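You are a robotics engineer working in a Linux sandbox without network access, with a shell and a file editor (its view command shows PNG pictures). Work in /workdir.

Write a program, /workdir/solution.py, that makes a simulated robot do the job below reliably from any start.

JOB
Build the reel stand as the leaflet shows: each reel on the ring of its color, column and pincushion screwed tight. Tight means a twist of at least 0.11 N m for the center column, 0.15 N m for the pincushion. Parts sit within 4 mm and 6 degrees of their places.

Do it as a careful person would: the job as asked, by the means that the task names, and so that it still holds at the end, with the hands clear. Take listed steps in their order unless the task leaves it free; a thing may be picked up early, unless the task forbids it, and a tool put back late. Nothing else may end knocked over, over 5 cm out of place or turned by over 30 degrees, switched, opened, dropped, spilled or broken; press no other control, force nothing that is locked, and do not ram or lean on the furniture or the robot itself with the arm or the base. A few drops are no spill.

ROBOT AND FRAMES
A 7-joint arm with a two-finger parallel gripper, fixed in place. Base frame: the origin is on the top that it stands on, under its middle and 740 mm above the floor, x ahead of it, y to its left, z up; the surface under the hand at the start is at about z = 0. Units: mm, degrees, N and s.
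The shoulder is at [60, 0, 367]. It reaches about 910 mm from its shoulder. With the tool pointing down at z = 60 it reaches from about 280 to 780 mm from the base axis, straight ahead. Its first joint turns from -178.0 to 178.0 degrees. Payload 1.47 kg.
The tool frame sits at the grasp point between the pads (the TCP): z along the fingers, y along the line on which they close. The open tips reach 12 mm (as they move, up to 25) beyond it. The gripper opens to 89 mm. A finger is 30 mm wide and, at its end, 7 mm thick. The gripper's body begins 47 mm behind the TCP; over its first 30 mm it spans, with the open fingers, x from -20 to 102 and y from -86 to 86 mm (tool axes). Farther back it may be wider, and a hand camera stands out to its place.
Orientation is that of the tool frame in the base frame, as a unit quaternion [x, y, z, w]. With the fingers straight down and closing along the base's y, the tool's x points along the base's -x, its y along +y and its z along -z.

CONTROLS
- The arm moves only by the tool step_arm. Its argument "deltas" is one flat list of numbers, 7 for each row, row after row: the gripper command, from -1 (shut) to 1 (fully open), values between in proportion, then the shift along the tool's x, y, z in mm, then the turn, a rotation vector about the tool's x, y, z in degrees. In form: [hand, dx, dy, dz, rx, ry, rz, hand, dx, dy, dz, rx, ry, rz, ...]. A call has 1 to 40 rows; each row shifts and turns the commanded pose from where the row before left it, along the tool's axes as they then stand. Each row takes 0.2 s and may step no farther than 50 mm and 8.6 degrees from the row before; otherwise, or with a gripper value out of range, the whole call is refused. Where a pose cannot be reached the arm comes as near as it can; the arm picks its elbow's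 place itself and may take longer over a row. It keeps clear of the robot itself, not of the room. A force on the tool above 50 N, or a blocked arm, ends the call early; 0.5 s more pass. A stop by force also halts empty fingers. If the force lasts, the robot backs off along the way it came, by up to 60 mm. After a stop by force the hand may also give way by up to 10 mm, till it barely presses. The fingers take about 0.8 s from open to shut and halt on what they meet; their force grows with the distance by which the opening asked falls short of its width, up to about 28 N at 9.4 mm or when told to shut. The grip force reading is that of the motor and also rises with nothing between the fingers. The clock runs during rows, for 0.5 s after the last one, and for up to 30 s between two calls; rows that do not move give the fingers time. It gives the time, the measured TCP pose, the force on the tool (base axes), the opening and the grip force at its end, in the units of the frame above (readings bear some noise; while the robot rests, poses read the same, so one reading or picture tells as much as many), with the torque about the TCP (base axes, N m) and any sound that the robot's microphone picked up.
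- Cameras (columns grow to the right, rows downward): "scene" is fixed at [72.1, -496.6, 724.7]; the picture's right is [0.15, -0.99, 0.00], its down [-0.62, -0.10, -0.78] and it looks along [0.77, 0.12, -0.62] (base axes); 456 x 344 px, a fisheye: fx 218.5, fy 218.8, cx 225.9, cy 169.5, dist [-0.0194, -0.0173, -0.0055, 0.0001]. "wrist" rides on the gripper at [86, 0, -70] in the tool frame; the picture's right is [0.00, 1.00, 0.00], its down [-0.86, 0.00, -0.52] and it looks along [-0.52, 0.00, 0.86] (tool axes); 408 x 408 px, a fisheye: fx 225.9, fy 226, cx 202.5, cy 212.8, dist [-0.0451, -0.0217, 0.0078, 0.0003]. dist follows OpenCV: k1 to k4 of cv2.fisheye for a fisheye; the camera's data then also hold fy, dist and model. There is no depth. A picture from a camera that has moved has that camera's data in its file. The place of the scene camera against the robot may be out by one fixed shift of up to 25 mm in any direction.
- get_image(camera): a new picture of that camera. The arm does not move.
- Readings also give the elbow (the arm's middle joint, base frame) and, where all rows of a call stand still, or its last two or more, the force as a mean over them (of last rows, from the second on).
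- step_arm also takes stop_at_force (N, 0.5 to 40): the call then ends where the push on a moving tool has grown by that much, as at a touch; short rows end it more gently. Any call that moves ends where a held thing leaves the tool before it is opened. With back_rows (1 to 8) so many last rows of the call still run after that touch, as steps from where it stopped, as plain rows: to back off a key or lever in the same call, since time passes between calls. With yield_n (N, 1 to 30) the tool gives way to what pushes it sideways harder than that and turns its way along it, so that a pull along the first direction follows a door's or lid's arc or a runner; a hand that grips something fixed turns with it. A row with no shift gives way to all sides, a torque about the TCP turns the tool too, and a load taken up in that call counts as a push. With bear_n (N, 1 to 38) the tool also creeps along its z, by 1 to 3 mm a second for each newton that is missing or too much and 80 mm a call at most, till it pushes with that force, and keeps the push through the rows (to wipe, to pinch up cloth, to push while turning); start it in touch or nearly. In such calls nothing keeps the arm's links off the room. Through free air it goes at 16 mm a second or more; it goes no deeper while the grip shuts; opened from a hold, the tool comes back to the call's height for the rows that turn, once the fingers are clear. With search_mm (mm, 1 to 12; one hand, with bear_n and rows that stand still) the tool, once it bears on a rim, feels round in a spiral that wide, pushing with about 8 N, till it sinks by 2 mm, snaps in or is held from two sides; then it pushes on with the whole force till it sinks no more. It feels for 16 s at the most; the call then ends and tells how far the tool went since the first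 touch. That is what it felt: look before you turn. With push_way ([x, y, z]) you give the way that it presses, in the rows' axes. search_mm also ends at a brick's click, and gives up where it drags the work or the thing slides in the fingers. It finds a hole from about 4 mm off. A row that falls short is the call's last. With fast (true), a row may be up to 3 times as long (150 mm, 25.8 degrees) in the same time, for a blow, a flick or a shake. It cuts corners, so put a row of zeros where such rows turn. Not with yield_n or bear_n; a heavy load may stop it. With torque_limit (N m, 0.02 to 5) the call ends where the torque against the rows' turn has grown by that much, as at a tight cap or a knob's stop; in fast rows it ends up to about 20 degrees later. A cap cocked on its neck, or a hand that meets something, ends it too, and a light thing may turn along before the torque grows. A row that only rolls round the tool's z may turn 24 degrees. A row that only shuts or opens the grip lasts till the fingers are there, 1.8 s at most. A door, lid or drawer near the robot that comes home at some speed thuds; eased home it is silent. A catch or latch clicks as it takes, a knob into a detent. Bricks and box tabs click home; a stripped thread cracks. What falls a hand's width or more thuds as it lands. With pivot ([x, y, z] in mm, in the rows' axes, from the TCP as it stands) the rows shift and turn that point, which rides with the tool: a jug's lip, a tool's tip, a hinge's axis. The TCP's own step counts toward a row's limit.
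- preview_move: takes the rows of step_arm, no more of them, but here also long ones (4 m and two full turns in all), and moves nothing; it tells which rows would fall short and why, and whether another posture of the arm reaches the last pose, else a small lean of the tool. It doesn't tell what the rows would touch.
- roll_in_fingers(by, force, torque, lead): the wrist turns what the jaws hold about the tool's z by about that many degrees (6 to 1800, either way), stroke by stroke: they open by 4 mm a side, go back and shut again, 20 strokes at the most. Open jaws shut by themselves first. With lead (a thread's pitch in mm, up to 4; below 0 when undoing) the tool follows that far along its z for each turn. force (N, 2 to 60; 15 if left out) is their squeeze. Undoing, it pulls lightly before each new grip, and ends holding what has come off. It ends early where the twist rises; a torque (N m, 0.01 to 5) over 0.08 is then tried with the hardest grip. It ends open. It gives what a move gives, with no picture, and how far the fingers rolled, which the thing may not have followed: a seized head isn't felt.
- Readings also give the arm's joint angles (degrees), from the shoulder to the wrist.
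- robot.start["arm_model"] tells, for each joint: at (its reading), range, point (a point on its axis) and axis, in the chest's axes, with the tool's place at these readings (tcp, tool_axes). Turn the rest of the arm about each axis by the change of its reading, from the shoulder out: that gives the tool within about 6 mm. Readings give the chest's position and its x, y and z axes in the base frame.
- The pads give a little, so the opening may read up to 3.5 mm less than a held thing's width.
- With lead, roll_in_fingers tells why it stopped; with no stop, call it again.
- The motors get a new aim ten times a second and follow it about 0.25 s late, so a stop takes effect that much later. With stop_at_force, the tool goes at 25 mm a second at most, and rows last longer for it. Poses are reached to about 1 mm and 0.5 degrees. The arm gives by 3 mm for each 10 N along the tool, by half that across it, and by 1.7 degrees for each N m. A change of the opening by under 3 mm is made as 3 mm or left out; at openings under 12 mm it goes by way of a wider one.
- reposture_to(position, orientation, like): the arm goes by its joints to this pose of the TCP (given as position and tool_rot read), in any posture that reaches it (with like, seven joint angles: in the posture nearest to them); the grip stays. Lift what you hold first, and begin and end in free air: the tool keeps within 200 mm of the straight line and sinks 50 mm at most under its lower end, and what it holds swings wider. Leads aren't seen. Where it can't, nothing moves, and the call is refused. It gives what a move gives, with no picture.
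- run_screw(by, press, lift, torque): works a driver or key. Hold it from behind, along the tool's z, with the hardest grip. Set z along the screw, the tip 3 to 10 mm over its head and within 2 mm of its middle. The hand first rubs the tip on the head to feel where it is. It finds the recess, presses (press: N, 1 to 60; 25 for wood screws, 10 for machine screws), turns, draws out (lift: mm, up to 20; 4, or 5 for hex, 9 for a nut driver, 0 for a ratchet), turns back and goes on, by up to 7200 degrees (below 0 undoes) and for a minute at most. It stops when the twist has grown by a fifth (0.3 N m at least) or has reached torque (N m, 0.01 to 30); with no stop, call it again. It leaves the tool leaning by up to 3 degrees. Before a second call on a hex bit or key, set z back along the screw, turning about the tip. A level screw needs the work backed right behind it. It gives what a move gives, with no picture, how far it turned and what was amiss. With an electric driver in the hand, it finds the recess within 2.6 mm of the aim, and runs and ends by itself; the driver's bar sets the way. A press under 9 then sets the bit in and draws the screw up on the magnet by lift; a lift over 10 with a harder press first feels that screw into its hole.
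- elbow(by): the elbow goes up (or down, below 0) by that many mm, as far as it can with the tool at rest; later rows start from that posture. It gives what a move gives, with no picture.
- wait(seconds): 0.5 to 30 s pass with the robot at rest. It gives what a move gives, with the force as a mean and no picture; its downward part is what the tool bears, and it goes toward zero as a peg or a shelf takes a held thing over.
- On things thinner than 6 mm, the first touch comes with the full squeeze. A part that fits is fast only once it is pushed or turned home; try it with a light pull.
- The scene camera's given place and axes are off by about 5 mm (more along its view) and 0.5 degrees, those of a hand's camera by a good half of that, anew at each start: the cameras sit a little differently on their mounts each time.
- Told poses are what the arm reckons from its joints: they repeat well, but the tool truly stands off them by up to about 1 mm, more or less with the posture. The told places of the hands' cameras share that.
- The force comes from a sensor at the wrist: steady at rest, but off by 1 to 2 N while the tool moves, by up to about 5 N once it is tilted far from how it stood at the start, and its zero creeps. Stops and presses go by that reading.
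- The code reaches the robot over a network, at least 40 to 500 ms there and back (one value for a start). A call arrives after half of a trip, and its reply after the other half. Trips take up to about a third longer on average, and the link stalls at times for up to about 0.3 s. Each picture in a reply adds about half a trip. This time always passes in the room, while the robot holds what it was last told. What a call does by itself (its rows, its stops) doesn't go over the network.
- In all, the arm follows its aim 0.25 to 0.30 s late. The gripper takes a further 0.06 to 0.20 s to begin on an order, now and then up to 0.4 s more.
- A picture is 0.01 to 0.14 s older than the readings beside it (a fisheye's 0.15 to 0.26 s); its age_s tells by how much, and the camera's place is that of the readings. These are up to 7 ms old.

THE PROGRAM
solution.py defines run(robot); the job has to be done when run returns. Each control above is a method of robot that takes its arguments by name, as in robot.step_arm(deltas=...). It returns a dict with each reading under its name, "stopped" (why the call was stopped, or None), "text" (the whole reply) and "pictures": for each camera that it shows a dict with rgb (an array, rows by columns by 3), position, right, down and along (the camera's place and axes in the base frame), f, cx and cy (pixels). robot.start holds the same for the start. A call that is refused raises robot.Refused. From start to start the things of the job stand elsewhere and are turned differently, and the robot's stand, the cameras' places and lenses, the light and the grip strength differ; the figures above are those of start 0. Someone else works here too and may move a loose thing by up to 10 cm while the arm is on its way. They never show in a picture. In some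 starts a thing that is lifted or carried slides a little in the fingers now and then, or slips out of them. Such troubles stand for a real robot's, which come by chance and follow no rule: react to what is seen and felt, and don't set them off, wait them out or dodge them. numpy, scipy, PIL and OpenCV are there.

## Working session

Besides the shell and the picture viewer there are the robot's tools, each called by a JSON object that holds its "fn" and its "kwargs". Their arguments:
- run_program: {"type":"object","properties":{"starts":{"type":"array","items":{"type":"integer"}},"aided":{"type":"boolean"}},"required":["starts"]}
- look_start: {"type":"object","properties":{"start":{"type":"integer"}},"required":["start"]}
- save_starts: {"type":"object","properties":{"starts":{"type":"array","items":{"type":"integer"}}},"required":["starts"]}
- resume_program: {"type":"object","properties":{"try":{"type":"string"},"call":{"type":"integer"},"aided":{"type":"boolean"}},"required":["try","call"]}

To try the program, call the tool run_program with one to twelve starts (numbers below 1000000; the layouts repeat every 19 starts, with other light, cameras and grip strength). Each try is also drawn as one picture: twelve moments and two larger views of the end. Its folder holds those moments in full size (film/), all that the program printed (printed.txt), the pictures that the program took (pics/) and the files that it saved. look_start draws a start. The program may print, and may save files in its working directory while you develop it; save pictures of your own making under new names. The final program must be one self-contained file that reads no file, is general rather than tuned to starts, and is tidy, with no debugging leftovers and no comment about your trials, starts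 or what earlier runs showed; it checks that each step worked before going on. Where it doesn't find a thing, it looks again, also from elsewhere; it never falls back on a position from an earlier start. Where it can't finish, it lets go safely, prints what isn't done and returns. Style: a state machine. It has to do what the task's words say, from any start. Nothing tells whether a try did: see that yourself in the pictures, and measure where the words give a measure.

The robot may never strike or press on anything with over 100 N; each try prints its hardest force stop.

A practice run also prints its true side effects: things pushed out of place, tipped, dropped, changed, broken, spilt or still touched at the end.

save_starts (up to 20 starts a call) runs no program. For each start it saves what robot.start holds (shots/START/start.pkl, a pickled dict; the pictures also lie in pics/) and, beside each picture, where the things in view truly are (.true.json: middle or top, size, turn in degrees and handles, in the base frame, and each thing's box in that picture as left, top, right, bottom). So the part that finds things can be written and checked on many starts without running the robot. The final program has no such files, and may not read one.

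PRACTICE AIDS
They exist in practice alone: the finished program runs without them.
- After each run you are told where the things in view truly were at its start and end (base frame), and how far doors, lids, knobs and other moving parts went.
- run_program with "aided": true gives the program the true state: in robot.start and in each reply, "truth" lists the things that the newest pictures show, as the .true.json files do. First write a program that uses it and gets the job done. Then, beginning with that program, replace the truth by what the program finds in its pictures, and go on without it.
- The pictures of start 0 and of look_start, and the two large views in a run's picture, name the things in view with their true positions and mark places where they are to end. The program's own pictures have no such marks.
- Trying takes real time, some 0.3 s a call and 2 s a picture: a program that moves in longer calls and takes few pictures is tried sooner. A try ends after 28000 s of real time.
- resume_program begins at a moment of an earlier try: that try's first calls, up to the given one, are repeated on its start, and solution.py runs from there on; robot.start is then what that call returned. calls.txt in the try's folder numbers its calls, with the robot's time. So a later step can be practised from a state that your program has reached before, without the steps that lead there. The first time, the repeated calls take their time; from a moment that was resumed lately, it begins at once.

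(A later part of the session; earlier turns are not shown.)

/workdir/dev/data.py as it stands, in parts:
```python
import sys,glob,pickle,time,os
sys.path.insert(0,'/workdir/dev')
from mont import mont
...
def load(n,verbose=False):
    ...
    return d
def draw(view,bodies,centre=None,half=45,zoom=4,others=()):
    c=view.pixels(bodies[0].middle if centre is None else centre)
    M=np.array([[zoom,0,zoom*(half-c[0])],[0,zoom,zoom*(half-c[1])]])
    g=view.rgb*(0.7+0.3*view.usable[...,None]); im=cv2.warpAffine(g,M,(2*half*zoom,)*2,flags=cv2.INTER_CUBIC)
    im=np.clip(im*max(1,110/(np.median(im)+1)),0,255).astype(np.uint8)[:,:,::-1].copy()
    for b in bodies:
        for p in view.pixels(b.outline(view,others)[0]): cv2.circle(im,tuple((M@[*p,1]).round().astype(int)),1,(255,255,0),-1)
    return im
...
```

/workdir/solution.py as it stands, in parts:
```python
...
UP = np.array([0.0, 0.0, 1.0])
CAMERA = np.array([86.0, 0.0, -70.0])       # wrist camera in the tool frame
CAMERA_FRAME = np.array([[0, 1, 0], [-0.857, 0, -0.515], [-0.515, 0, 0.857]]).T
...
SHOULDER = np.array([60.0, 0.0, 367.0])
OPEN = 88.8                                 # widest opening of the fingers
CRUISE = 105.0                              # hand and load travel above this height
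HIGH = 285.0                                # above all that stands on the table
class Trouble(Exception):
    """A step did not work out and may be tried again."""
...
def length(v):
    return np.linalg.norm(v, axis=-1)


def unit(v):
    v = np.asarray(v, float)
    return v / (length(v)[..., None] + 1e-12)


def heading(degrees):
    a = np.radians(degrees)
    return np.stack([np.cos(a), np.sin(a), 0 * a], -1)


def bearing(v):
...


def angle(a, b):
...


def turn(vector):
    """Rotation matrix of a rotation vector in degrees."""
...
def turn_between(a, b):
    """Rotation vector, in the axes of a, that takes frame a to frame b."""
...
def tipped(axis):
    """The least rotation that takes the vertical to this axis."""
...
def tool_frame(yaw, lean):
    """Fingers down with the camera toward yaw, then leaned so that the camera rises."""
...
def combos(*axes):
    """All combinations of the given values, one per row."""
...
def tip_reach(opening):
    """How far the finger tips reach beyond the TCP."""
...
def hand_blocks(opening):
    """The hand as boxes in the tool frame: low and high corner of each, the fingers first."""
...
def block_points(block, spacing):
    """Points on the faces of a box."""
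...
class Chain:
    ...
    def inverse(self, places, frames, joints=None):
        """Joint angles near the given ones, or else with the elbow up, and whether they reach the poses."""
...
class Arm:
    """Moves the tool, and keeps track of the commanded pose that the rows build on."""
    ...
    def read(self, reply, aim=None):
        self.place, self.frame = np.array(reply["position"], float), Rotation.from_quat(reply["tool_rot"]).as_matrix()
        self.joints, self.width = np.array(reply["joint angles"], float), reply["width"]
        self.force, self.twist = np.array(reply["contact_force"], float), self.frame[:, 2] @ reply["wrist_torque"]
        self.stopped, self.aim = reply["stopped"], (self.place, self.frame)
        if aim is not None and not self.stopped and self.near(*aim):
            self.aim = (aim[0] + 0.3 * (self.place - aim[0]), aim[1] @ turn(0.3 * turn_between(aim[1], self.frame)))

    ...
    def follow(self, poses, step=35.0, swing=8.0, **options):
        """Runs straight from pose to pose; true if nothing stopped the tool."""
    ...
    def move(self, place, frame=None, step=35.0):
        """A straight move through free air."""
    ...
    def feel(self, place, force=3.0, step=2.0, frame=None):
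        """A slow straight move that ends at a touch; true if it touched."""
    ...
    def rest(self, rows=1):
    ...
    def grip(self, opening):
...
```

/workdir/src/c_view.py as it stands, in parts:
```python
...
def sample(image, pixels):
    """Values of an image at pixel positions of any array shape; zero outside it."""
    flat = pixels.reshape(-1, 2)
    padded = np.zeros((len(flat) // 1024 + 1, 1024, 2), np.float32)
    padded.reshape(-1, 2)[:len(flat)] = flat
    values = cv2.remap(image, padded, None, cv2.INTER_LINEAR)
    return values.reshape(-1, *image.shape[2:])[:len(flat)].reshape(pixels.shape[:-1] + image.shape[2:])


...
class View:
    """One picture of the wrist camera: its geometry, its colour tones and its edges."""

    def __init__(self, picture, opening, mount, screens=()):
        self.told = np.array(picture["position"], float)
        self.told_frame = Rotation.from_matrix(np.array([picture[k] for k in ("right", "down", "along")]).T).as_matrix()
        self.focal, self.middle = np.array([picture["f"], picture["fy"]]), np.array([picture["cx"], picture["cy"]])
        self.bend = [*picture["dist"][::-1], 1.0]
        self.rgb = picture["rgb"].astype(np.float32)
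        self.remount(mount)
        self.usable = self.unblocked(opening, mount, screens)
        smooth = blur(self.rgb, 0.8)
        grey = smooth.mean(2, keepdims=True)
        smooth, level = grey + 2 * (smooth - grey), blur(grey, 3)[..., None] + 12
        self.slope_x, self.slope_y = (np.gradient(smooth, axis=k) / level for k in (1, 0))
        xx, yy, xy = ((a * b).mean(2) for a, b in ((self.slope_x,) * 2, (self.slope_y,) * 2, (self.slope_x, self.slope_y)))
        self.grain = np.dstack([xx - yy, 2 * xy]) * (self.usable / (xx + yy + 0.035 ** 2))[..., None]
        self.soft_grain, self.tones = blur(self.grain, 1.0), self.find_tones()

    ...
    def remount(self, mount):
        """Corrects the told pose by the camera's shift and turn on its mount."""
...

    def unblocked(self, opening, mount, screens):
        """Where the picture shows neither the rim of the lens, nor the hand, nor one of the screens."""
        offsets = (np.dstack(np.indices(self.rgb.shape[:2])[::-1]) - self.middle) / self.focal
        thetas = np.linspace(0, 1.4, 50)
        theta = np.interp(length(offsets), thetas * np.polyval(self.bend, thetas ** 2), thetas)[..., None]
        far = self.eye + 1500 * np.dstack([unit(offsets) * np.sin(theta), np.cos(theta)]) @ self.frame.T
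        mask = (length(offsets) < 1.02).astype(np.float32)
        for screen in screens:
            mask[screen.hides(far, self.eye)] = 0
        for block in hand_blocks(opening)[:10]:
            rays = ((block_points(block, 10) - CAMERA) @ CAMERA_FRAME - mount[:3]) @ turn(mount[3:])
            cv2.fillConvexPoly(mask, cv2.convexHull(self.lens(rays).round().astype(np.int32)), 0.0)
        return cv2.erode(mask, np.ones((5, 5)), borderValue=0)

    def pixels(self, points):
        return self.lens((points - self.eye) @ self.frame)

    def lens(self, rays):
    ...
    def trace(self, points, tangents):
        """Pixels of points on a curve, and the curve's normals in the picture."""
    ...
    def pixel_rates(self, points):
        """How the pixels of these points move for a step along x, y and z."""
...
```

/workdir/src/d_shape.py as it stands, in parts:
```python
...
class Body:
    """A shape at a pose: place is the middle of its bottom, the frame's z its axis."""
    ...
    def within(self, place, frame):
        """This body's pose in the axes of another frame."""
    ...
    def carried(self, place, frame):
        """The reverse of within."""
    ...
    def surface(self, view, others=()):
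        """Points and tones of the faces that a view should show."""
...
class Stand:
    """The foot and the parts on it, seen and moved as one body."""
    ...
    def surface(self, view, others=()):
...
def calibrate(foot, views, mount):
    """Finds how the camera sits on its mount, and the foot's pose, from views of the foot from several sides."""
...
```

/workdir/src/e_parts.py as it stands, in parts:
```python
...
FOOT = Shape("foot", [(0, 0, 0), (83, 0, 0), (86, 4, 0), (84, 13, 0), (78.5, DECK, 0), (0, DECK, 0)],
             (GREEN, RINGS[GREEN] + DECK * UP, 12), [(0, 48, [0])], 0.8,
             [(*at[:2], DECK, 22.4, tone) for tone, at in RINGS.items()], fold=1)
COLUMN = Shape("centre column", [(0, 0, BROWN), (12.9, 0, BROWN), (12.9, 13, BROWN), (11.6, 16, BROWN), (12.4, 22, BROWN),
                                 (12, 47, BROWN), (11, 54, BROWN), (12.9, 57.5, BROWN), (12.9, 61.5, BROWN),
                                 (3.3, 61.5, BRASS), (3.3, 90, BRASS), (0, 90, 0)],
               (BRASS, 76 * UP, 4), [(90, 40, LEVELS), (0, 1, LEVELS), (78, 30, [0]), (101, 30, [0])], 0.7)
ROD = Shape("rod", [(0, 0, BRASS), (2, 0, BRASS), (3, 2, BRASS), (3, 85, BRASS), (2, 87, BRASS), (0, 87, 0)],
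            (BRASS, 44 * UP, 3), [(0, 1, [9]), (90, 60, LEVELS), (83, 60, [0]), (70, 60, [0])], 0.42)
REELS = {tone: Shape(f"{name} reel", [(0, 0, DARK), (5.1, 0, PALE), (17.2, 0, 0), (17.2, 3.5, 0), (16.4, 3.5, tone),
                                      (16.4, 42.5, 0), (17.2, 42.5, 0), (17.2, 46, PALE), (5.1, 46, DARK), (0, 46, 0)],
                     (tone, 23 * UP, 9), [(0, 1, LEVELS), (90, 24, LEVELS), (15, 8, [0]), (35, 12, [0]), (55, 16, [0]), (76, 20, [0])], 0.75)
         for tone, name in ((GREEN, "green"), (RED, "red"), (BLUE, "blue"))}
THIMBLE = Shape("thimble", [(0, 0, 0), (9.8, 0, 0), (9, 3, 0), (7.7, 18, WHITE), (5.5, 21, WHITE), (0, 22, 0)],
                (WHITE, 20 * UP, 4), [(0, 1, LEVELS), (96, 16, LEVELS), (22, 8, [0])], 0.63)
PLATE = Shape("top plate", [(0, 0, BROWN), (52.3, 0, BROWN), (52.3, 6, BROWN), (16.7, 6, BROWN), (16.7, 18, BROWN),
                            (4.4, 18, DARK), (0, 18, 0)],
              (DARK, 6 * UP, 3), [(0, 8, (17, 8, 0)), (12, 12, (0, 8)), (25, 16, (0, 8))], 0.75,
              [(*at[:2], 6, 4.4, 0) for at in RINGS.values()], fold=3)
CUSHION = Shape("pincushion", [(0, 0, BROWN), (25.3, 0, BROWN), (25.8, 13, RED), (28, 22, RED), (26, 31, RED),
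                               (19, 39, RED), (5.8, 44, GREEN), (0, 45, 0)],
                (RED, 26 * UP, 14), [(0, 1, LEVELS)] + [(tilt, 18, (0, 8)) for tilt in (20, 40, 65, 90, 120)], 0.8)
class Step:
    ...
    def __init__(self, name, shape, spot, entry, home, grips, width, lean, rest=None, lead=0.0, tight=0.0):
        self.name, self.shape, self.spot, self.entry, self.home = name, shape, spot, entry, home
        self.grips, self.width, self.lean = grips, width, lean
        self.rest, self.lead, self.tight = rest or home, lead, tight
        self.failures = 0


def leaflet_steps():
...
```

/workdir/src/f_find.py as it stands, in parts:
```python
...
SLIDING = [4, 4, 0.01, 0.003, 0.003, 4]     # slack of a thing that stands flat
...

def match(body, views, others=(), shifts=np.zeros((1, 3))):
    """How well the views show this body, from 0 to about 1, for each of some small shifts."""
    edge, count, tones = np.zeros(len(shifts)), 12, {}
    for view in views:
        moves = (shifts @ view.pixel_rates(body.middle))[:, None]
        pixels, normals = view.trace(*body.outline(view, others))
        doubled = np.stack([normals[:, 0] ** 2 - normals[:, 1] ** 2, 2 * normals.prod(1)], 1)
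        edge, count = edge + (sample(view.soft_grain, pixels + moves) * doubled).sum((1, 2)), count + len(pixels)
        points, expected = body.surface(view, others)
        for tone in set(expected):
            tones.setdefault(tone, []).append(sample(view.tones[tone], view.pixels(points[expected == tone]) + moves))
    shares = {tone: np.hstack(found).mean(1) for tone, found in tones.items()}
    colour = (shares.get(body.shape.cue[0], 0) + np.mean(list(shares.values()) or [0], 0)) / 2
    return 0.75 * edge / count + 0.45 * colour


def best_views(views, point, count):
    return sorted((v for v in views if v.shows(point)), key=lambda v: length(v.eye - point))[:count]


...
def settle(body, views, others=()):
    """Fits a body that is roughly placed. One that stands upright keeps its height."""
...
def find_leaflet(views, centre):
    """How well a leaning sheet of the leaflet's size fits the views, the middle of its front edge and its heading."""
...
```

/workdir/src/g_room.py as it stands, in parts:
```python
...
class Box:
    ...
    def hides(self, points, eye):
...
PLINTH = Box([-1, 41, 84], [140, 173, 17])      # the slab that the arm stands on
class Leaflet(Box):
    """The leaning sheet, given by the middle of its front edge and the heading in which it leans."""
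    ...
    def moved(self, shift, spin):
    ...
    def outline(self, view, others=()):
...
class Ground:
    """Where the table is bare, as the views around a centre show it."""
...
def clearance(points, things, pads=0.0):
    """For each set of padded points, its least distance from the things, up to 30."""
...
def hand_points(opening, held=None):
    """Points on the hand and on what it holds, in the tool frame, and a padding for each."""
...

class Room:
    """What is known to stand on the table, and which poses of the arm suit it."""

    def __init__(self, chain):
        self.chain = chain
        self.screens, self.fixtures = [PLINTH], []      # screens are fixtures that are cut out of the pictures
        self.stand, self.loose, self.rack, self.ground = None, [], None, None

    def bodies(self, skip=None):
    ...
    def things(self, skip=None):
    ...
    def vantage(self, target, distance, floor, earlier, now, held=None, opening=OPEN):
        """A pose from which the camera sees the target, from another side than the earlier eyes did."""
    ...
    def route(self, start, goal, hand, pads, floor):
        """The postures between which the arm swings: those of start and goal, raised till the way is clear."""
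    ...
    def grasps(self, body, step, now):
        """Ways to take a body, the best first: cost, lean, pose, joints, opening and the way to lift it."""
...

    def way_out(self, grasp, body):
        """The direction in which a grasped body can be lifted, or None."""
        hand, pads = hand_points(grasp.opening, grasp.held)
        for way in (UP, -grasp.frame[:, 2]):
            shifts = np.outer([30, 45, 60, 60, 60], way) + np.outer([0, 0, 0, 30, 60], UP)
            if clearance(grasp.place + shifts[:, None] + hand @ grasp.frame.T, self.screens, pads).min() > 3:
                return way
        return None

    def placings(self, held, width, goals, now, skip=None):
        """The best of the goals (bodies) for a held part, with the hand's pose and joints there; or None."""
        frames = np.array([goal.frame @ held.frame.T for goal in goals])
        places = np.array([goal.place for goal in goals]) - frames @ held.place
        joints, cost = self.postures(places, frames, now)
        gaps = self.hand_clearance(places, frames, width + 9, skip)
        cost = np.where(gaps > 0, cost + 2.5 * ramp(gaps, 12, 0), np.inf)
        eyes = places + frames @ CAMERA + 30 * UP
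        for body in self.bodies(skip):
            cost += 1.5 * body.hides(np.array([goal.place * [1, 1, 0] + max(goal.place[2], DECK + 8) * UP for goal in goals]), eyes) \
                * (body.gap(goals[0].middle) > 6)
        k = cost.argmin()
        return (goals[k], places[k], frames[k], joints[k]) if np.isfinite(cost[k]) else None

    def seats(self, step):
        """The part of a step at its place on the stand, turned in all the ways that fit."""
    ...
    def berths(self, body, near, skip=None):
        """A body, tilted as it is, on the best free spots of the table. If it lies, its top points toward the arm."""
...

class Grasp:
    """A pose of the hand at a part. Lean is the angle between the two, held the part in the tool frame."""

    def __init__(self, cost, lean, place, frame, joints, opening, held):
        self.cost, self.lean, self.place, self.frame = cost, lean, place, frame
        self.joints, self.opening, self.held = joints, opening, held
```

```bash
cd /workdir && python3 - <<'E'
s=open('src/c_view.py').read()
s=s.replace("def __init__(self, picture, opening, mount, screens=()):","def __init__(self, picture, opening, mount):")
s=s.replace("self.usable = self.unblocked(opening, mount, screens)","self.usable = self.unblocked(opening, mount)")
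a=s.index('    def unblocked'); b=s.index('    def pixels')
s=s[:a]+'''    def offsets(self):
        return (np.dstack(np.indices(self.rgb.shape[:2])[::-1]) - self.middle) / self.focal

    def unblocked(self, opening, mount):
        """Where the picture shows neither the hand nor the rim of the lens."""
        mask = (length(self.offsets()) < 1.02).astype(np.float32)
        for block in hand_blocks(opening)[:10]:
            rays = ((block_points(block, 10) - CAMERA) @ CAMERA_FRAME - mount[:3]) @ turn(mount[3:])
            cv2.fillConvexPoly(mask, cv2.convexHull(self.lens(rays).round().astype(np.int32)), 0.0)
        return cv2.erode(mask, np.ones((5, 5)), borderValue=0)

    def cut_out(self, screens):
        """Makes the view blind where it shows one of these boxes."""
        offsets, thetas = self.offsets(), np.linspace(0, 1.4, 50)
        theta = np.interp(length(offsets), thetas * np.polyval(self.bend, thetas ** 2), thetas)[..., None]
        far = self.eye + 1500 * np.dstack([unit(offsets) * np.sin(theta), np.cos(theta)]) @ self.frame.T
        hidden = cv2.dilate(np.any([screen.hides(far, self.eye) for screen in screens], 0).astype(np.uint8), np.ones((3, 3)))
        for layer in (self.usable, self.grain, self.soft_grain, *self.tones.values()):
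            layer[hidden > 0] = 0
        return self

'''+s[b:]
open('src/c_view.py','w').write(s)

s=open('src/f_find.py').read()
a=s.index('def match'); b=s.index('def best_views')
s=s[:a]+'''def match(body, views, others=(), shifts=np.zeros((1, 3))):
    """How well the views show this body, from 0 to about 1, for each of some small shifts."""
    edge, count, tones = np.zeros(len(shifts)), 12, {}
    for view in views:
        points, tangents = body.outline(view, others)
        pixels, normals = view.trace(points, tangents)
        doubled = np.stack([normals[:, 0] ** 2 - normals[:, 1] ** 2, 2 * normals.prod(1)], 1)
        grain = sample(view.soft_grain, pixels + np.tensordot(shifts, view.pixel_rates(points), (1, 1)))
        edge, count = edge + (grain * doubled).sum((1, 2)), count + len(pixels)
        points, expected = body.surface(view, others)
        pixels = view.pixels(points) + np.tensordot(shifts, view.pixel_rates(points), (1, 1))
        for tone in set(expected):
            tones.setdefault(tone, []).append(sample(view.tones[tone], pixels[:, expected == tone]))
    shares = {tone: np.hstack(found).mean(1) for tone, found in tones.items()}
    colour = (shares.get(body.shape.cue[0], 0) + np.mean(list(shares.values()) or [0], 0)) / 2
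    return 0.75 * edge / count + 0.45 * colour


'''+s[b:]
open('src/f_find.py','w').write(s)

s=open('src/g_room.py').read()
a=s.index('    def way_out'); b=s.index('    def placings')
s=s[:a]+'''    def way_out(self, grasp, body):
        """The shift that frees a grasped body from under an overhang, so that it can be lifted; or None."""
        hand, pads = hand_points(grasp.opening, grasp.held)
        for slide in (0, 20, 35, 50):
            shift = slide * (0.3 * UP - unit(grasp.frame[:, 2] * [1, 1, 0]))
            points = grasp.place + (shift + np.outer(np.arange(10, 100, 15), UP))[:, None] + hand @ grasp.frame.T
            if clearance(points, self.things(body) if slide else [PLINTH], pads).min() > 6 * bool(slide) + 1:
                return shift
        return None

'''+s[b:]
s=s.replace('''        """The best of the goals (bodies) for a held part, with the hand's pose and joints there; or None."""''','''        """The best of the goals (bodies) for a held part: its cost, the goal, and the hand's pose and joints there."""''')
s=s.replace('''        return (goals[k], places[k], frames[k], joints[k]) if np.isfinite(cost[k]) else None
''','''        return cost[k], goals[k], places[k], frames[k], joints[k]
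''')
s=s.replace('''

class Grasp:''','''
    def goals(self, purpose, step, part, skip=None):
        """Where a part may go: on the stand, upright on the table, or elsewhere on the table as it lies."""
        if purpose == FIT:
            return self.seats(step)
        return self.berths(Body(part.shape, part.place) if purpose == STAND_UP else part, part.middle, skip)

    def plan(self, body, step, now):
        """The best grasp of a body, what it is taken for, and the shift that frees it."""
        options = [(grasp.cost + extra, purpose, grasp) for grasp in self.grasps(body, step, now)
                   for purpose, extra, lean in ((FIT, 0, step.lean), (STAND_UP, 3, 50), (SHIFT, 5.5, 90))
                   if abs(grasp.lean) <= lean and (purpose == FIT or body.shape is not ROD or purpose == SHIFT)]
        best, tried = (np.inf,), set()
        for cost, purpose, grasp in sorted(options, key=lambda option: option[0]):
            kind = (purpose, grasp.lean, round(grasp.held.place[2] / 3))
            if cost < best[0] and kind not in tried and (shift := self.way_out(grasp, body)) is not None:
                tried.add(kind)
                goals = self.goals(purpose, step, grasp.held.carried(grasp.place, grasp.frame), body)
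                best = min(best, (cost + self.placings(grasp.held, step.width, goals, now, body)[0], grasp, purpose, shift),
                           key=lambda plan: plan[0])
        if best[0] == np.inf:
            raise Trouble("the hand cannot get at it")
        return best[1:]


class Grasp:''')
s=s.replace('''class Room:''','''FIT, STAND_UP, SHIFT = range(3)             # what a part is picked up for


class Room:''')
open('src/g_room.py','w').write(s)
E
cat > src/h_job.py <<'E'
# ---------------------------------------------------------------- the job

NUDGES = np.vstack([np.zeros((2, 3)), 1.6 * heading(np.arange(0, 720, 144)), 3.2 * heading(np.arange(36, 756, 144))])
PATIENCE = 8                                # failures in one step before the job is given up


class Job:
    """The state machine. Each state is a method that returns the next one."""

    def __init__(self, robot):
        self.robot, self.arm = robot, Arm(robot)
        self.room, self.steps = Room(self.arm.chain), leaflet_steps()
        self.mount, self.floor = np.zeros(6), HIGH
        self.views = []                     # the first, wide views
        self.part = self.held = None        # the part in work: on the table, and in the tool frame
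        self.purpose = FIT
        self.haunts, self.blanks = [], []   # where the part is still to be sought, and where it was not

    def run(self):
        state = self.find_foot
        while state:
            try:
                state = state()
            except (Trouble, self.robot.Refused) as trouble:
                state = self.note(trouble)

    @property
    def step(self):
        return self.steps[0]

    def note(self, trouble):
        if not self.steps:
            print(f"The last look at the stand failed: {trouble}.")
            return self.park
        print(f"{self.step.name}: {trouble}")
        self.step.failures += 1
        return self.recover if self.step.failures < PATIENCE else self.give_up

    # -- moving and looking

    def go(self, place, frame, like):
        """Rises, swings over and sinks to a pose, feeling for what may be in the way."""
        arm = self.arm
        joints = arm.chain.inverse(place[None], frame[None], like[None])[0][0]
        raised, posture = self.room.route(arm.joints, joints, *hand_points(arm.width, self.held), self.floor)
        if raised[2] > arm.place[2] + 3:
            arm.move(arm.place + (raised[2] - arm.place[2]) * UP)
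        arm.swing(posture)
        if arm.place[2] > place[2] + 70:
            arm.move(place + 50 * UP, frame)
        if not arm.near(place, frame) and arm.feel(place, 7, 5, frame):
            raise Trouble("something is in the hand's way")

    def snap(self):
        self.arm.rest()
        return View(self.robot.get_image(camera="wrist")["pictures"]["wrist"], self.arm.width, self.mount)

    def inspect(self, target, count, distance=170, screened=True):
        """Views of a place from several sides."""
        arm, views = self.arm, []
        if not self.held and arm.hand < 1:
            arm.move(arm.place + max(0, CRUISE + 50 - arm.place[2]) * UP)
            arm.grip(OPEN)
        for _ in range(count):
            self.go(*self.room.vantage(target, distance, self.floor, [v.eye for v in views], arm.joints, self.held, arm.width))
            views.append(self.snap().cut_out(self.room.screens) if screened else self.snap())
        return views

    def refit_stand(self, views, others=()):
        """Brings the stand's pose up to date; false if it is no longer there."""
        others, stand = [*others, *self.room.loose], self.room.stand
        stand = fit(stand, views, [2, 2, 0.01, 0.003, 0.003, 2], others, (4, 2, 2))
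        if match(stand, views, others)[0] < 0.55:
            return False
        self.room.stand = stand
        return True

    def refind_stand(self):
        stand = self.room.stand
        views = self.inspect(stand.middle, 3, 300)
        span = combos(np.arange(-12, 13, 3), np.arange(-12, 13, 3), [0])
        tried = [stand.moved(0)] + [Stand([p.within(stand.foot.place, stand.foot.frame).carried(foot.place, foot.frame)
                                           for p in stand.parts]) for _, foot in find(FOOT, views, stand.middle, 200, wanted=2)]
        tried = [s.moved(span[match(s, views, (), span).argmax()]) for s in tried]
        self.room.stand = max((fit(s, views, SLIDING) for s in tried), key=lambda s: match(s, views)[0])
        if not self.refit_stand(views):
            raise Trouble("the stand is not to be seen")

    def refit_loose(self, views, centre):
        """Brings the poses of the loose parts near a centre up to date, and forgets those that are gone."""
        room = self.room
        for body in [b for b in room.loose if length(b.middle - centre) < 170 and len(best_views(views, b.middle, 2)) > 1]:
            room.loose.remove(body)
            others, near = room.bodies(), best_views(views, body.middle, 3)
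            settled = settle(body, near, others)
            if match(settled, near, others)[0] > 0.65 * body.shape.sure:
                room.loose.append(settled)
            else:
                room.loose += [b for score, b in find(body.shape, views, body.middle, 130, others)[:1] if score > 0.8 * body.shape.sure]

    def refit_held(self, view):
        """Finds how the part sits in the fingers, and returns it where it now is."""
        arm = self.arm
        if arm.width < self.step.width - 4:
            raise Trouble("it slipped out of the fingers")
        part, pads = self.held.carried(arm.place, arm.frame), arm.place + 10 * arm.frame[:, 2]
        slides = combos(np.arange(-9, 9.1, 1.5), [0], np.arange(-9, 24.1, 1.5)) @ arm.frame.T
        tried = []
        for swing in np.arange(-24, 25, 3):
            spin = swing * arm.frame[:, 1]
            body = part.moved((turn(spin) - np.eye(3)) @ (part.middle - pads), spin)
            scores = match(body, [view], (), slides) - 0.004 * (abs(swing) + length(slides) + length(slides[:, :2]))
            tried.append((scores.max() + 0.02 * (swing == 0), body.moved(slides[scores.argmax()])))
        part = fit(max(tried, key=lambda t: t[0])[1], [view], [0.3, 0.15, 0.6, 0.1, 0.5, 1], (), (3, 2, 2), arm.frame)
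        self.held = part.within(arm.place, arm.frame)
        return part

    def hold_at(self, goal, shift=0):
        """The hand's pose that puts the held part at a goal."""
        frame = goal.frame @ self.held.frame.T
        return goal.place + shift - frame @ self.held.place, frame

    def let_go(self):
        arm = self.arm
        self.held = None
        arm.grip(max(self.step.width + 9, arm.width))
        arm.move(arm.place - 50 * arm.frame[:, 2], step=12)

    # -- states: getting to know the table

    def find_foot(self):
        """Looks down from a fan of high poses till the foot and the leaflet are found."""
        arm, room = self.arm, self.room
        arm.move(arm.place + max(0, HIGH + 45 - arm.place[2]) * UP)
        self.views, yaws, around = [self.snap()], list(range(-120, 121, 30)), bearing(arm.place - SHOULDER)
        room.stand, room.screens, room.fixtures, self.floor = None, [PLINTH], [], HIGH
        while yaws:
            yaw = min(yaws, key=lambda a: abs(a - around) + 0.2 * abs(a))
            yaws.remove(yaw)
            place, frame = SHOULDER * [1, 1, 0] + 410 * heading(yaw) + 330 * UP, tool_frame(yaw, 20)
            self.go(place, frame, arm.chain.inverse(place[None], frame[None])[0][0])
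            self.views.append(self.snap())
            if len(self.views) > 2 and not room.stand:
                for score, foot in find(FOOT, self.views, SHOULDER, 760)[:1]:
                    if score > FOOT.sure and len(best_views(self.views, foot.top, 2)) > 1:
                        room.stand, around = Stand([foot]), bearing(foot.place + 170 * foot.frame[:, 0] - SHOULDER)
            if len(self.views) > 3 and room.stand:
                score, front, yaw = find_leaflet(self.views, room.stand.middle * [1, 1, 0])
                if score > 0.85 and len(best_views(self.views, front, 3)) > 2:
                    room.screens.append(Leaflet(front, yaw))
                    room.fixtures.append(room.screens[1].behind)
                    break
        if not room.stand:
            raise Trouble("the foot is not to be seen")
        self.floor = CRUISE
        return self.measure_foot

    def measure_foot(self):
        """Close views of the foot give its pose, the camera's seat on its mount and the leaflet's edge."""
        room, foot = self.room, self.room.stand.foot
        near = self.inspect(foot.top, 4, screened=False)
        if match(settle(foot, near), near)[0] < 0.6:
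            raise Trouble("the foot is not where it was")
        foot = settle(foot, near)
        wide = [view for view in self.views if match(settle(foot, [view]), [view])[0] > 0.7]
        self.mount, foot, error = calibrate(foot, near + wide, self.mount)
        if error > 0.45:
            raise Trouble("the views of the foot do not agree")
        room.stand, self.views = Stand([foot]), near + self.views
        for view in self.views:
            view.remount(self.mount)
        for leaflet in room.screens[1:]:
            self.views += self.inspect(leaflet.front, 1, 260, screened=False)
            for _ in range(2):
                leaflet = fit(leaflet, self.views, [8, 8, 0.01, 0.003, 0.003, 2], reaches=(9, 6, 3, 2))
            room.screens[1], room.fixtures[0] = leaflet, leaflet.behind
        return self.survey

    def survey(self):
        """Finds the parts on both sides of the foot, and the bare places on the table."""
        room, foot = self.room, self.room.stand.foot
        views = [view.cut_out(room.screens) for view in self.views]
        for side in (-230, 230):
            views += self.inspect(foot.place + side * foot.frame[:, 1], 3, 300)
        room.loose = []
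        for shape in (CUSHION, PLATE, *REELS.values(), ROD, COLUMN, THIMBLE):
            wanted = 3 if shape is ROD else 1
            room.loose += [body for score, body in find(shape, views, foot.place, 500, room.bodies(), wanted)[:wanted]
                           if score > 0.75 * shape.sure]
        rods = np.array([body.place for body in room.loose if body.shape is ROD and body.tilt < 10]).reshape(-1, 3)
        if len(rods) > 1:
            row = max((a - b for a in rods for b in rods), key=length)
            room.rack = Box(rods.mean(0) * [1, 1, 0] + 16 * UP, [min(length(row), 100) / 2 + 28, 14, 16], turn(bearing(row) * UP))
        room.ground, self.views = Ground(views, foot.place), []
        return self.begin_step

    # -- states: fetching a part

    def begin_step(self):
        if not self.steps:
            return self.review
        foot = self.room.stand.foot
        self.haunts = [foot.place + foot.frame @ [x, y, 0] for x, y in
                       ((0, -230), (0, 230), (0, 0), (-200, -300), (-200, 300), (0, 480), (0, -480), (220, 200), (-250, 0))]
        self.blanks = []
        return self.locate

    def locate(self):
        """Looks closely at the place where the part is thought to be."""
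        room, shape = self.room, self.step.shape
        guesses = [body for body in room.loose if body.shape is shape]
        if not guesses:
            return self.seek
        guess = min(guesses, key=lambda body: body.tilt * 9 + length(body.middle - room.stand.middle))
        views = self.inspect(guess.middle, 3)
        room.loose.remove(guess)
        self.refit_loose(views, guess.middle)
        if length(guess.middle - room.stand.middle) < 190 and not self.refit_stand(views):
            self.refind_stand()
        for score, self.part in find(shape, views, guess.middle, 130, room.bodies())[:1]:
            if score > shape.sure * (0.9 - 0.03 * self.step.failures):
                room.loose.append(self.part)
                return self.pick if length(self.part.middle - guess.middle) < 45 else self.locate
        self.blanks.append(guess.middle)
        self.haunts.insert(0, guess.middle * [1, 1, 0]) if len(self.blanks) == 1 else None
        return self.locate

    def seek(self):
        """Searches the next piece of the table for the part."""
        room, shape = self.room, self.step.shape
        if not self.haunts:
            raise Trouble("it is not to be seen")
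        centre = self.haunts.pop(0)
        try:
            views = self.inspect(centre, 3, 260)
        except Trouble:
            return self.seek
        room.loose += [body for score, body in find(shape, views, centre, 300, room.bodies(), 2)
                       if score > 0.75 * shape.sure and all(length(body.middle - blank) > 20 for blank in self.blanks)][:1]
        return self.locate

    def pick(self):
        """Takes the part, after a last look that it is still there."""
        arm, room, step = self.arm, self.room, self.step
        grasp, self.purpose, way_out = room.plan(self.part, step, arm.joints)
        step.pickups += 1
        if step.pickups > PATIENCE:
            raise Trouble("it does not come to lie well")
        arm.grip(grasp.opening)
        ahead = grasp.frame[:, 2]
        self.go(grasp.place - 45 * ahead, grasp.frame, grasp.joints)
        view, others = self.snap(), room.bodies(self.part)
        seen = fit(self.part, [view], [0.5, 0.5, 0.01, 0.003, 0.003, 0.3], others)
        place = grasp.place + seen.middle - self.part.middle
        if match(seen, [view], others)[0] < 0.55 * step.shape.sure or length(place - grasp.place) > 3.5:
            raise Trouble("it has moved")
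        if arm.feel(place, 4, 4, grasp.frame):
            if length(arm.place - place) > 12:
                raise Trouble("the fingers met something above it")
            arm.move(arm.place - (1.5 + tip_reach(step.width) - tip_reach(grasp.opening)) * ahead)
        arm.grip(0)
        if abs(arm.width - step.width) > 3:
            arm.grip(grasp.opening)
            raise Trouble("the fingers missed it")
        held = grasp.held.carried(place, grasp.frame).within(arm.place, arm.frame)
        self.held = held.moved(-held.middle * [0, 1, 0], unit(np.cross(held.axis, held.axis * [1, 0, 1])) * angle(held.axis, held.axis * [1, 0, 1]))
        room.loose.remove(self.part)
        if way_out.any():
            arm.move(arm.place + way_out, step=6)
        arm.move(arm.place + 35 * UP, step=10)
        return self.insert if self.purpose == FIT else self.set_down

    def set_down(self):
        """Puts the part on a free spot, from where it can be taken better."""
        arm, room, step = self.arm, self.room, self.step
        part = self.refit_held(self.snap())
        cost, goal, place, frame, joints = room.placings(self.held, step.width, room.goals(self.purpose, step, part), arm.joints)
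        if cost == np.inf:
            raise Trouble("there is no room to put it down")
        self.go(place + 35 * UP, frame, joints)
        self.refit_held(self.snap())
        place, frame = self.hold_at(goal)
        arm.move(place + 25 * UP, frame)
        if not arm.feel(place - 8 * UP, 2.5, 1.5):
            raise Trouble("it does not touch the table")
        if arm.place[2] > place[2] + 12:
            room.ground.spots = room.ground.spots[length(room.ground.spots - goal.middle * [1, 1, 0]) > 70]
            raise Trouble("the spot is taken")
        part = self.held.carried(arm.place, arm.frame)
        room.loose.append(part.moved(-part.lowest * UP))
        arm.move(arm.place + 0.5 * UP)
        self.let_go()
        return self.locate

    # -- states: putting a part on

    def line_up(self, seat, height, nudge):
        """Brings the held part over its seat (given on the foot) by sight. Returns the seat and the way from it
        to where the part enters."""
        arm, room = self.arm, self.room
        for _ in range(3):
            view = self.snap()
            part = self.refit_held(view)
            if not self.refit_stand([view], [part]):
                self.refind_stand()
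                raise Trouble("the stand has moved")
            goal, mouth = seat.carried(room.stand.foot.place, room.stand.foot.frame), np.zeros(3)
            for rod in room.stand.parts:
                if rod.shape is ROD and seat.shape in REELS.values() and length((rod.place - goal.place)[:2]) < 10:
                    mouth = (rod.top - goal.place) * [1, 1, 0]
            place, frame = self.hold_at(goal, mouth + nudge + (height - goal.place[2]) * UP)
            done = length((place - arm.place)[:2]) < 1.5 and abs(place[2] - arm.place[2]) < 3
            if arm.feel(place, 4, 4, frame):
                raise Trouble("it touched too early")
            if done:
                break
        return goal, mouth + nudge

    def insert(self):
        """Lowers the part onto its seat; where it lands on a rim, tries again close by."""
        arm, room, step = self.arm, self.room, self.step
        cost, goal, place, frame, joints = room.placings(self.held, step.width, room.seats(step), arm.joints)
        if cost == np.inf:
            raise Trouble("the hand has no room at the stand")
        seat = goal.within(room.stand.foot.place, room.stand.foot.frame)
        self.go(place + (step.entry - step.rest + 40) * UP, frame, joints)
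        for nudge in NUDGES:
            goal, mouth = self.line_up(seat, step.entry + 12, nudge)
            if step.lead and (angle(self.held.axis, -UP) > 4 or abs(self.held.place[0]) > 3):
                raise Trouble("it sits askew in the fingers")
            depth = step.entry - step.rest
            legs = [mouth + max(depth - 12, -3) * UP] + [-3 * UP] * (depth > 12)
            if depth > 50:
                legs.insert(1, 35 * UP)
            touched = any(arm.feel(self.hold_at(goal, leg)[0], 3, 2 if leg[2] != 35 else 4) for leg in legs)
            if arm.width < step.width - 4:
                raise Trouble("it slipped out of the fingers")
            above = self.held.carried(arm.place, arm.frame).place[2] - step.rest
            if above < min(4, depth / 2):
                arm.move(arm.place + 0.5 * touched * UP)
                if step.lead:
                    return self.screw
                self.let_go()
                return self.check
            arm.move(arm.place + (depth + 12 - above) * UP, step=10)
        raise Trouble("it does not go on")

    def over_screw(self):
        """The hand's pose on the axis of the stand, as low as it stands and as little turned as may be."""
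        arm = self.arm
        return self.room.stand.foot.place + arm.place[2] * UP, tipped(-arm.frame[:, 2]).T @ arm.frame

    def screw(self):
        """Runs the part down its thread, stroke by stroke, till the twist rises."""
        arm, step = self.arm, self.step
        self.held, left = None, (step.rest - step.home) / step.lead * 360 + 900
        for by in [120] + [900] * int(left / 900 + 0.5):
            arm.read(self.robot.roll_in_fingers(by=by, force=20, torque=0.13, lead=step.lead))
            stopped = arm.stopped
            arm.grip(step.width + 9)
            arm.move(*self.over_screw())
            if stopped and by > 120:
                break
        return self.tighten

    def tighten(self):
        """Twists with the hardest grip, and reads the twist at the wrist."""
        arm, step = self.arm, self.step
        for _ in range(4):
            place, frame = self.over_screw()
            if arm.joints[6] > 100:
                arm.move(place, frame @ turn(-70 * UP))
            arm.grip(0)
            slack, twists = arm.twist, []
            for _ in range(10):
                arm.follow([(arm.aim[0], arm.aim[1] @ turn(3 * UP))])
                twists.append(slack - arm.twist)
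                if arm.stopped or twists[-1] > 2 * step.tight:
                    break
            step.twist = max(twists)
            arm.grip(step.width + 9)
            if step.twist > 1.5 * step.tight:
                break
        self.let_go()
        return self.check

    def check(self):
        """Looks whether the part of this step sits at its place."""
        room, step = self.room, self.step
        foot = room.stand.foot
        views = self.inspect(foot.place + foot.frame @ step.spot + (step.home + step.shape.height / 2) * UP, 2)
        seat = room.seats(step)[0].moved((step.home - step.rest) * UP)
        if not self.refit_stand(views, [seat]):
            self.refind_stand()
            return self.check
        seat = room.seats(step)[0].moved((step.home - step.rest) * UP)
        rises = np.outer(np.arange(0, step.rest - step.home + 1), UP)
        part = seat.moved(rises[match(seat, views, room.stand.parts, rises).argmax()])
        for _ in range(2):
            part = fit(part, views, [1, 1, 0.3, 2, 2, 1] if step.shape is ROD else [1, 1, 0.7, 0.5, 0.5, 1], room.stand.parts)
        off = part.middle - seat.middle
        if match(part, views, room.stand.parts)[0] < 0.7 * step.shape.sure or length(off[:2]) > 3.8 or part.tilt > 8:
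            print(f"{step.name}: not at its place")
            step.failures += 1
            return self.begin_step if step.failures < PATIENCE else self.give_up
        if step.lead and (off[2] > 3 or step.twist < 1.15 * step.tight):
            self.part = part
            return self.take_up_screw
        print(f"{step.name}: in place, {length(off):.1f} mm and {part.tilt:.1f} degrees off"
              + f", tightened with {step.twist:.2f} N m" * bool(step.lead))
        room.stand = Stand(room.stand.parts + [part if step.shape is ROD else seat])
        room.loose = [body for body in room.loose if body.shape is not step.shape or step.shape is ROD]
        self.steps.pop(0)
        return self.begin_step

    def take_up_screw(self):
        """Goes back to a part that sits on its thread but is not yet tight."""
        arm, room, step = self.arm, self.room, self.step
        step.failures += 1
        if step.failures >= PATIENCE:
            return self.give_up
        held = Body(step.shape, step.grips[0] * UP, turn([180, 0, 0]))
        cost, _, place, frame, joints = room.placings(held, step.width, room.seats(step), arm.joints)
        place = place + (self.part.place[2] - step.rest) * UP
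        arm.grip(step.width + 15)
        self.go(place + 70 * UP, frame, joints)
        if arm.feel(place, 4, 4):
            raise Trouble("the fingers met something above it")
        return self.screw

    # -- states: trouble and the end

    def recover(self):
        """Gets clear after a failure and goes on from what is found."""
        arm, room, step = self.arm, self.room, self.step
        if not room.ground:
            return self.find_foot
        arm.rest(2)
        if self.held and arm.width > step.width - 4:
            arm.move(arm.place + 30 * UP, step=10)
            if self.purpose == FIT and (step.failures % 2 or step.shape is ROD):
                return self.insert
            self.purpose = STAND_UP if step.failures % 4 < 3 else SHIFT
            return self.set_down
        self.begin_step()
        if self.held:
            self.haunts.insert(0, arm.place * [1, 1, 0])
        dropped, self.held = self.held, None
        if arm.place[2] < CRUISE + 60:
            self.let_go()
        if length((arm.place - room.stand.middle)[:2]) < 110 and (dropped or step.lead):
            step.failures -= 1
            return self.check
        return self.locate

    def review(self):
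        """A last look at the whole stand."""
        stand = self.room.stand
        views = self.inspect(stand.middle + 50 * UP, 4, 200)
        self.refit_stand(views)
        for part in self.room.stand.parts[1:]:
            others = self.room.bodies(part)
            if part.shape not in (ROD, COLUMN) and match(part, views, others)[0] < 0.5 * part.shape.sure:
                print(f"The {part.shape.name} no longer shows at its place.")
        print("The reel stand is built.")
        return self.park

    def give_up(self):
        arm = self.arm
        print("Not done: " + ", ".join(step.name for step in self.steps) + ".")
        try:
            if self.held and arm.width > 2:
                self.purpose = SHIFT
                self.set_down()
        except (Trouble, self.robot.Refused):
            arm.feel(arm.place * [1, 1, 0], 3, 4)
            arm.grip(arm.width + 9)
        self.steps = []
        return self.park

    def park(self):
        self.arm.follow([(self.arm.place + max(0, HIGH - self.arm.place[2]) * UP, self.arm.frame)])
        return None


def run(robot):
    Job(robot).run()
E
python3 - <<'E'
s=open('/workdir/src/e_parts.py').read()
s=s.replace("self.failures = 0","self.failures, self.pickups, self.twist = 0, 0, 0.0")
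open('/workdir/src/e_parts.py','w').write(s)
E
cat > dev/hook.py <<'E'


# ================= dev hook =================
import pickle, time, traceback, sys, os
np.set_printoptions(precision=1, suppress=True, linewidth=200)
class Spy:
    def __init__(s, robot):
        s.r, s.start, s.Refused, s.rec, s.truth, s.t, s.n = robot, robot.start, robot.Refused, [], robot.start.get('truth'), 0, 0
    def __getattr__(s, name):
        f = getattr(s.r, name)
        def call(**k):
            try: o = f(**k)
            except s.Refused as e:
                s.rec.append((name, str(e))); LOG('   REFUSED', name, str(e)[:80]); raise
            s.n += 1; s.t = o.get('t', s.t); r = dict(o)
            if o.get('pictures'):
                s.truth = o.get('truth'); r['pictures'] = {c: dict(p, rgb=cv2.imencode('.png', p['rgb'])[1]) for c, p in o['pictures'].items()}
            if o.get('stopped'): LOG('   stop', name, o['stopped'][:70], np.array(o['position']), np.array(o['contact_force']), np.round(o['wrist_torque'], 2).tolist(), o['width'])
            for l in o.get('text', '').split('\n'):
                if 'sound' in l or 'heard' in l or 'rolled' in l: LOG('   ', l[:160])
            s.rec.append((name, r)); return o
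        return call
LINES = []
def LOG(*a):
    LINES.append(' '.join(f'{x:.2f}' if isinstance(x, float) else str(x) for x in a))
    if os.environ.get('ECHO'): sys.__stdout__.write(LINES[-1] + '\n')
TN = {'foot': 'stand foot', 'centre column': 'center column', 'rod': 'brass rod', 'thimble': 'thimble', 'top plate': 'top plate', 'pincushion': 'pincushion'}
def vs_truth(spy, b):
    L = [t for t in spy.truth or [] if t['name'] == TN.get(b.shape.name, 'cotton reel')]
    if not L: return ''
    c = b.middle + 7.5 * UP * (b.shape is FOOT); t = min(L, key=lambda t: length(c - t['centre']))
    return f"T{c - t['centre']} tilt {b.tilt:.0f}/{t['tilt']}"
_print = print
def print(*a):
    LOG('##', *a)
    if 'in place' not in str(a[0]): _print(*a)
class Dev(Job):
    def run(self):
        state = self.find_foot
        while state:
            LOG(f'[{self.robot.n} {self.robot.t:.0f}s]', state.__name__, self.steps[0].name if self.steps else '')
            try: state = state()
            except (Trouble, self.robot.Refused) as trouble: state = self.note(trouble)
    def measure_foot(self):
        r = Job.measure_foot(self); LOG('  mount', np.round(self.mount, 2).tolist(), len(self.views), vs_truth(self.robot, self.room.stand.foot), [(l.front, round(l.yaw)) for l in self.room.screens[1:]]); return r
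    def survey(self):
        r = Job.survey(self); LOG('  loose', [(b.shape.name[:4], b.middle.round().astype(int).tolist(), round(b.tilt)) for b in self.room.loose]); return r
    def pick(self):
        LOG('  part', self.part.middle, vs_truth(self.robot, self.part))
        r = Job.pick(self); LOG('  held', self.held.middle, round(angle(self.held.axis, -UP), 1), 'w', self.arm.width, 'purpose', self.purpose, self.arm.joints.round()); return r
    def refit_held(self, view):
        h = self.held; p = Job.refit_held(self, view)
        LOG('  inhand', self.held.middle - h.middle, turn_between(np.eye(3), self.held.frame @ h.frame.T), 'm', float(match(p, [view])[0]), vs_truth(self.robot, p)); return p
    def refit_stand(self, views, others=()):
        s = self.room.stand; ok = Job.refit_stand(self, views, others); n = self.room.stand
        LOG('  stand', (n.middle - s.middle)[:2], round(turn_between(s.foot.frame, n.foot.frame)[2], 1), 'm', float(match(n, views, [*others, *self.room.loose])[0]), ok, vs_truth(self.robot, n.foot)); return ok
    def let_go(self):
        LOG('  letgo', self.held.carried(self.arm.place, self.arm.frame).place if self.held else '', self.arm.joints.round()); Job.let_go(self)
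_find = find
def find(shape, *a, **k):
    r = _find(shape, *a, **k); LOG('   find', shape.name, [(round(float(s), 2), b.middle.round().astype(int).tolist(), round(b.tilt)) for s, b in r[:3]]); return r
_match = match
def match(body, views, *a, **k):
    r = _match(body, views, *a, **k); f = sys._getframe(1).f_code.co_name
    if f in ('pick', 'check', 'review', 'refit_loose') and len(r) == 1: LOG('   match', f, body.shape.name, float(r[0]))
    return r
def run(robot):
    spy = Spy(robot); t0 = time.process_time()
    try: Dev(spy).run()
    except Exception:
        LOG(traceback.format_exc()); _print(traceback.format_exc()[-700:])
    LOG('cpu', round(time.process_time() - t0))
    if not os.environ.get('REPLAY'):
        open('log.txt', 'w').write('\n'.join(LINES) + '\n'); pickle.dump((robot.start, spy.rec), open('rec.pkl', 'wb'))
E
cat > build.sh <<'E'
#!/bin/sh
cd /workdir; cat src/*.py > solution.py; [ "$1" = final ] || cat dev/hook.py >> solution.py; python3 -c "compile(open('solution.py').read(),'s','exec')"
E
cat > dev/replay.py <<'E'
"""replay(run) runs the current source on the recorded replies; stop=call number raises Stop and returns the job."""
import sys,os,glob,pickle; os.environ['REPLAY']='1'
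sys.path.insert(0,'/workdir/dev'); from mont import mont
exec(''.join(open(f).read() for f in sorted(glob.glob('/workdir/src/*.py'))+['/workdir/dev/hook.py']))
exec(open('/workdir/dev/data.py').read().split("def draw")[1].split("NAMES")[0].join(["def draw",""]))
class Stop(BaseException): pass
class Fake:
    class Refused(Exception): pass
    def __init__(s,run,stop=10**9):
        s.start,s.rec=pickle.load(open(glob.glob(f'/workdir/runs/{run}*/rec.pkl')[0],'rb')); s.k=0; s.n=0; s.stop=stop
    def __getattr__(s,name):
        def call(**k):
            if s.n>=s.stop or s.k>=len(s.rec) or s.rec[s.k][0]!=name: raise Stop(f'{s.n} {name}')
            r=s.rec[s.k][1]; s.k+=1
            if isinstance(r,str): raise s.Refused(r)
            s.n+=1
            if r.get('pictures'): r=dict(r,pictures={c:dict(p,rgb=cv2.imdecode(p['rgb'],1)) for c,p in r['pictures'].items()})
            return r
        return call
def replay(run,stop=10**9):
    job=Dev(Spy(Fake(run,stop)))
    try: job.run()
    except Stop as e: _print('stopped at',e)
    return job
def pictures(run):
    """call number -> (picture, width, place, frame, truth)"""
    f=Fake(run); out={}; n=0; last=f.start
    for name,r in f.rec:
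        if isinstance(r,str): continue
        n+=1
        if 'width' in r: last=r
        if r.get('pictures'):
            p=r['pictures']['wrist']; out[n]=(dict(p,rgb=cv2.imdecode(p['rgb'],1)),last['width'],np.array(last['position']),Rotation.from_quat(last['tool_rot']).as_matrix(),r.get('truth'))
    return out
def mount_of(run):
    return np.array(eval([l for l in open(glob.glob(f'/workdir/runs/{run}*/log.txt')[0]) if 'mount' in l][-1].split('mount')[1].split(']')[0]+']'))
E
chmod +x build.sh; ./build.sh; wc -l solution.py
```

```text
1532 solution.py
```

{"fn": "run_program", "kwargs": {"starts": [35], "aided": true}}

```text
start 35: the program ran to its end; ended at 590 s after 383 calls; force stops 0; side effects: none; picture: runs/017_start35/film.png
truly, at the start (base frame, mm): brass rod middle [330.0, 560.0, 52.0], turned 90.0 degrees; cotton reel middle [232.0, 499.0, 31.0], turned 123.0 degrees; brass rod middle [330.0, 510.0, 52.0], turned 90.0 degrees; cotton reel middle [210.0, 386.0, 17.0], turned 172.0 degrees; brass rod middle [330.0, 460.0, 52.0], turned 90.0 degrees; cotton reel middle [257.0, 640.0, 23.0], turned 167.0 degrees; top plate middle [293.0, -3.0, 26.0], turned -88.0 degrees; thimble middle [219.0, 45.0, 19.0], turned 92.0 degrees; center column middle [377.0, -7.0, 21.0], turned -148.0 degrees; pincushion middle [245.0, 111.0, 31.0], turned 92.0 degrees; stand foot middle [280.0, 280.0, 21.0], turned -90.0 degrees; reel board middle [290.0, 510.0, 16.0], turned -90.0 degrees
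truly, at the end (base frame, mm): brass rod middle [330.0, 560.0, 52.0], turned 90.0 degrees; cotton reel middle [232.0, 499.0, 31.0], turned 123.0 degrees; brass rod middle [330.0, 510.0, 52.0], turned 90.0 degrees; cotton reel middle [210.0, 386.0, 17.0], turned 172.0 degrees; brass rod middle [464.0, -296.0, 3.0], turned -109.0 degrees; cotton reel middle [257.0, 640.0, 23.0], turned 167.0 degrees; top plate middle [293.0, -3.0, 26.0], turned -88.0 degrees; thimble middle [219.0, 45.0, 19.0], turned 92.0 degrees; center column middle [280.0, 280.0, 71.0], turned -120.0 degrees; pincushion middle [245.0, 111.0, 31.0], turned 92.0 degrees; orange shorts middle [225.0, -245.0, 42.0], its own corners (two of the hem, then the upper outer ends) [[177.0, -217.0, 1.0], [211.0, -301.0, 1.0], [263.0, -269.0, 4.0], [262.0, -219.0, 1.0]], the middle of its top edge [299.0, -225.0, 2.0], 19% lying open; stand leaflet middle [567.0, 49.0, 133.0], turned -91.0 degrees
centre column: no clear way for the arm
rod for the green reel: it does not go on
rod for the green reel: the stand is not to be seen
rod for the green reel: the hand has no room at the stand
rod for the green reel: the hand has no room at the stand
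rod for the green reel: the hand has no room at the stand
rod for the green reel: the hand has no room at the stand
rod for the green reel: the hand has no room at the stand
rod for the green reel: the hand has no room at the stand
Not done: rod for the green reel, rod for the red reel, rod for the blue reel, green reel, red reel, blue reel, thimble, top plate, pincushion.
```

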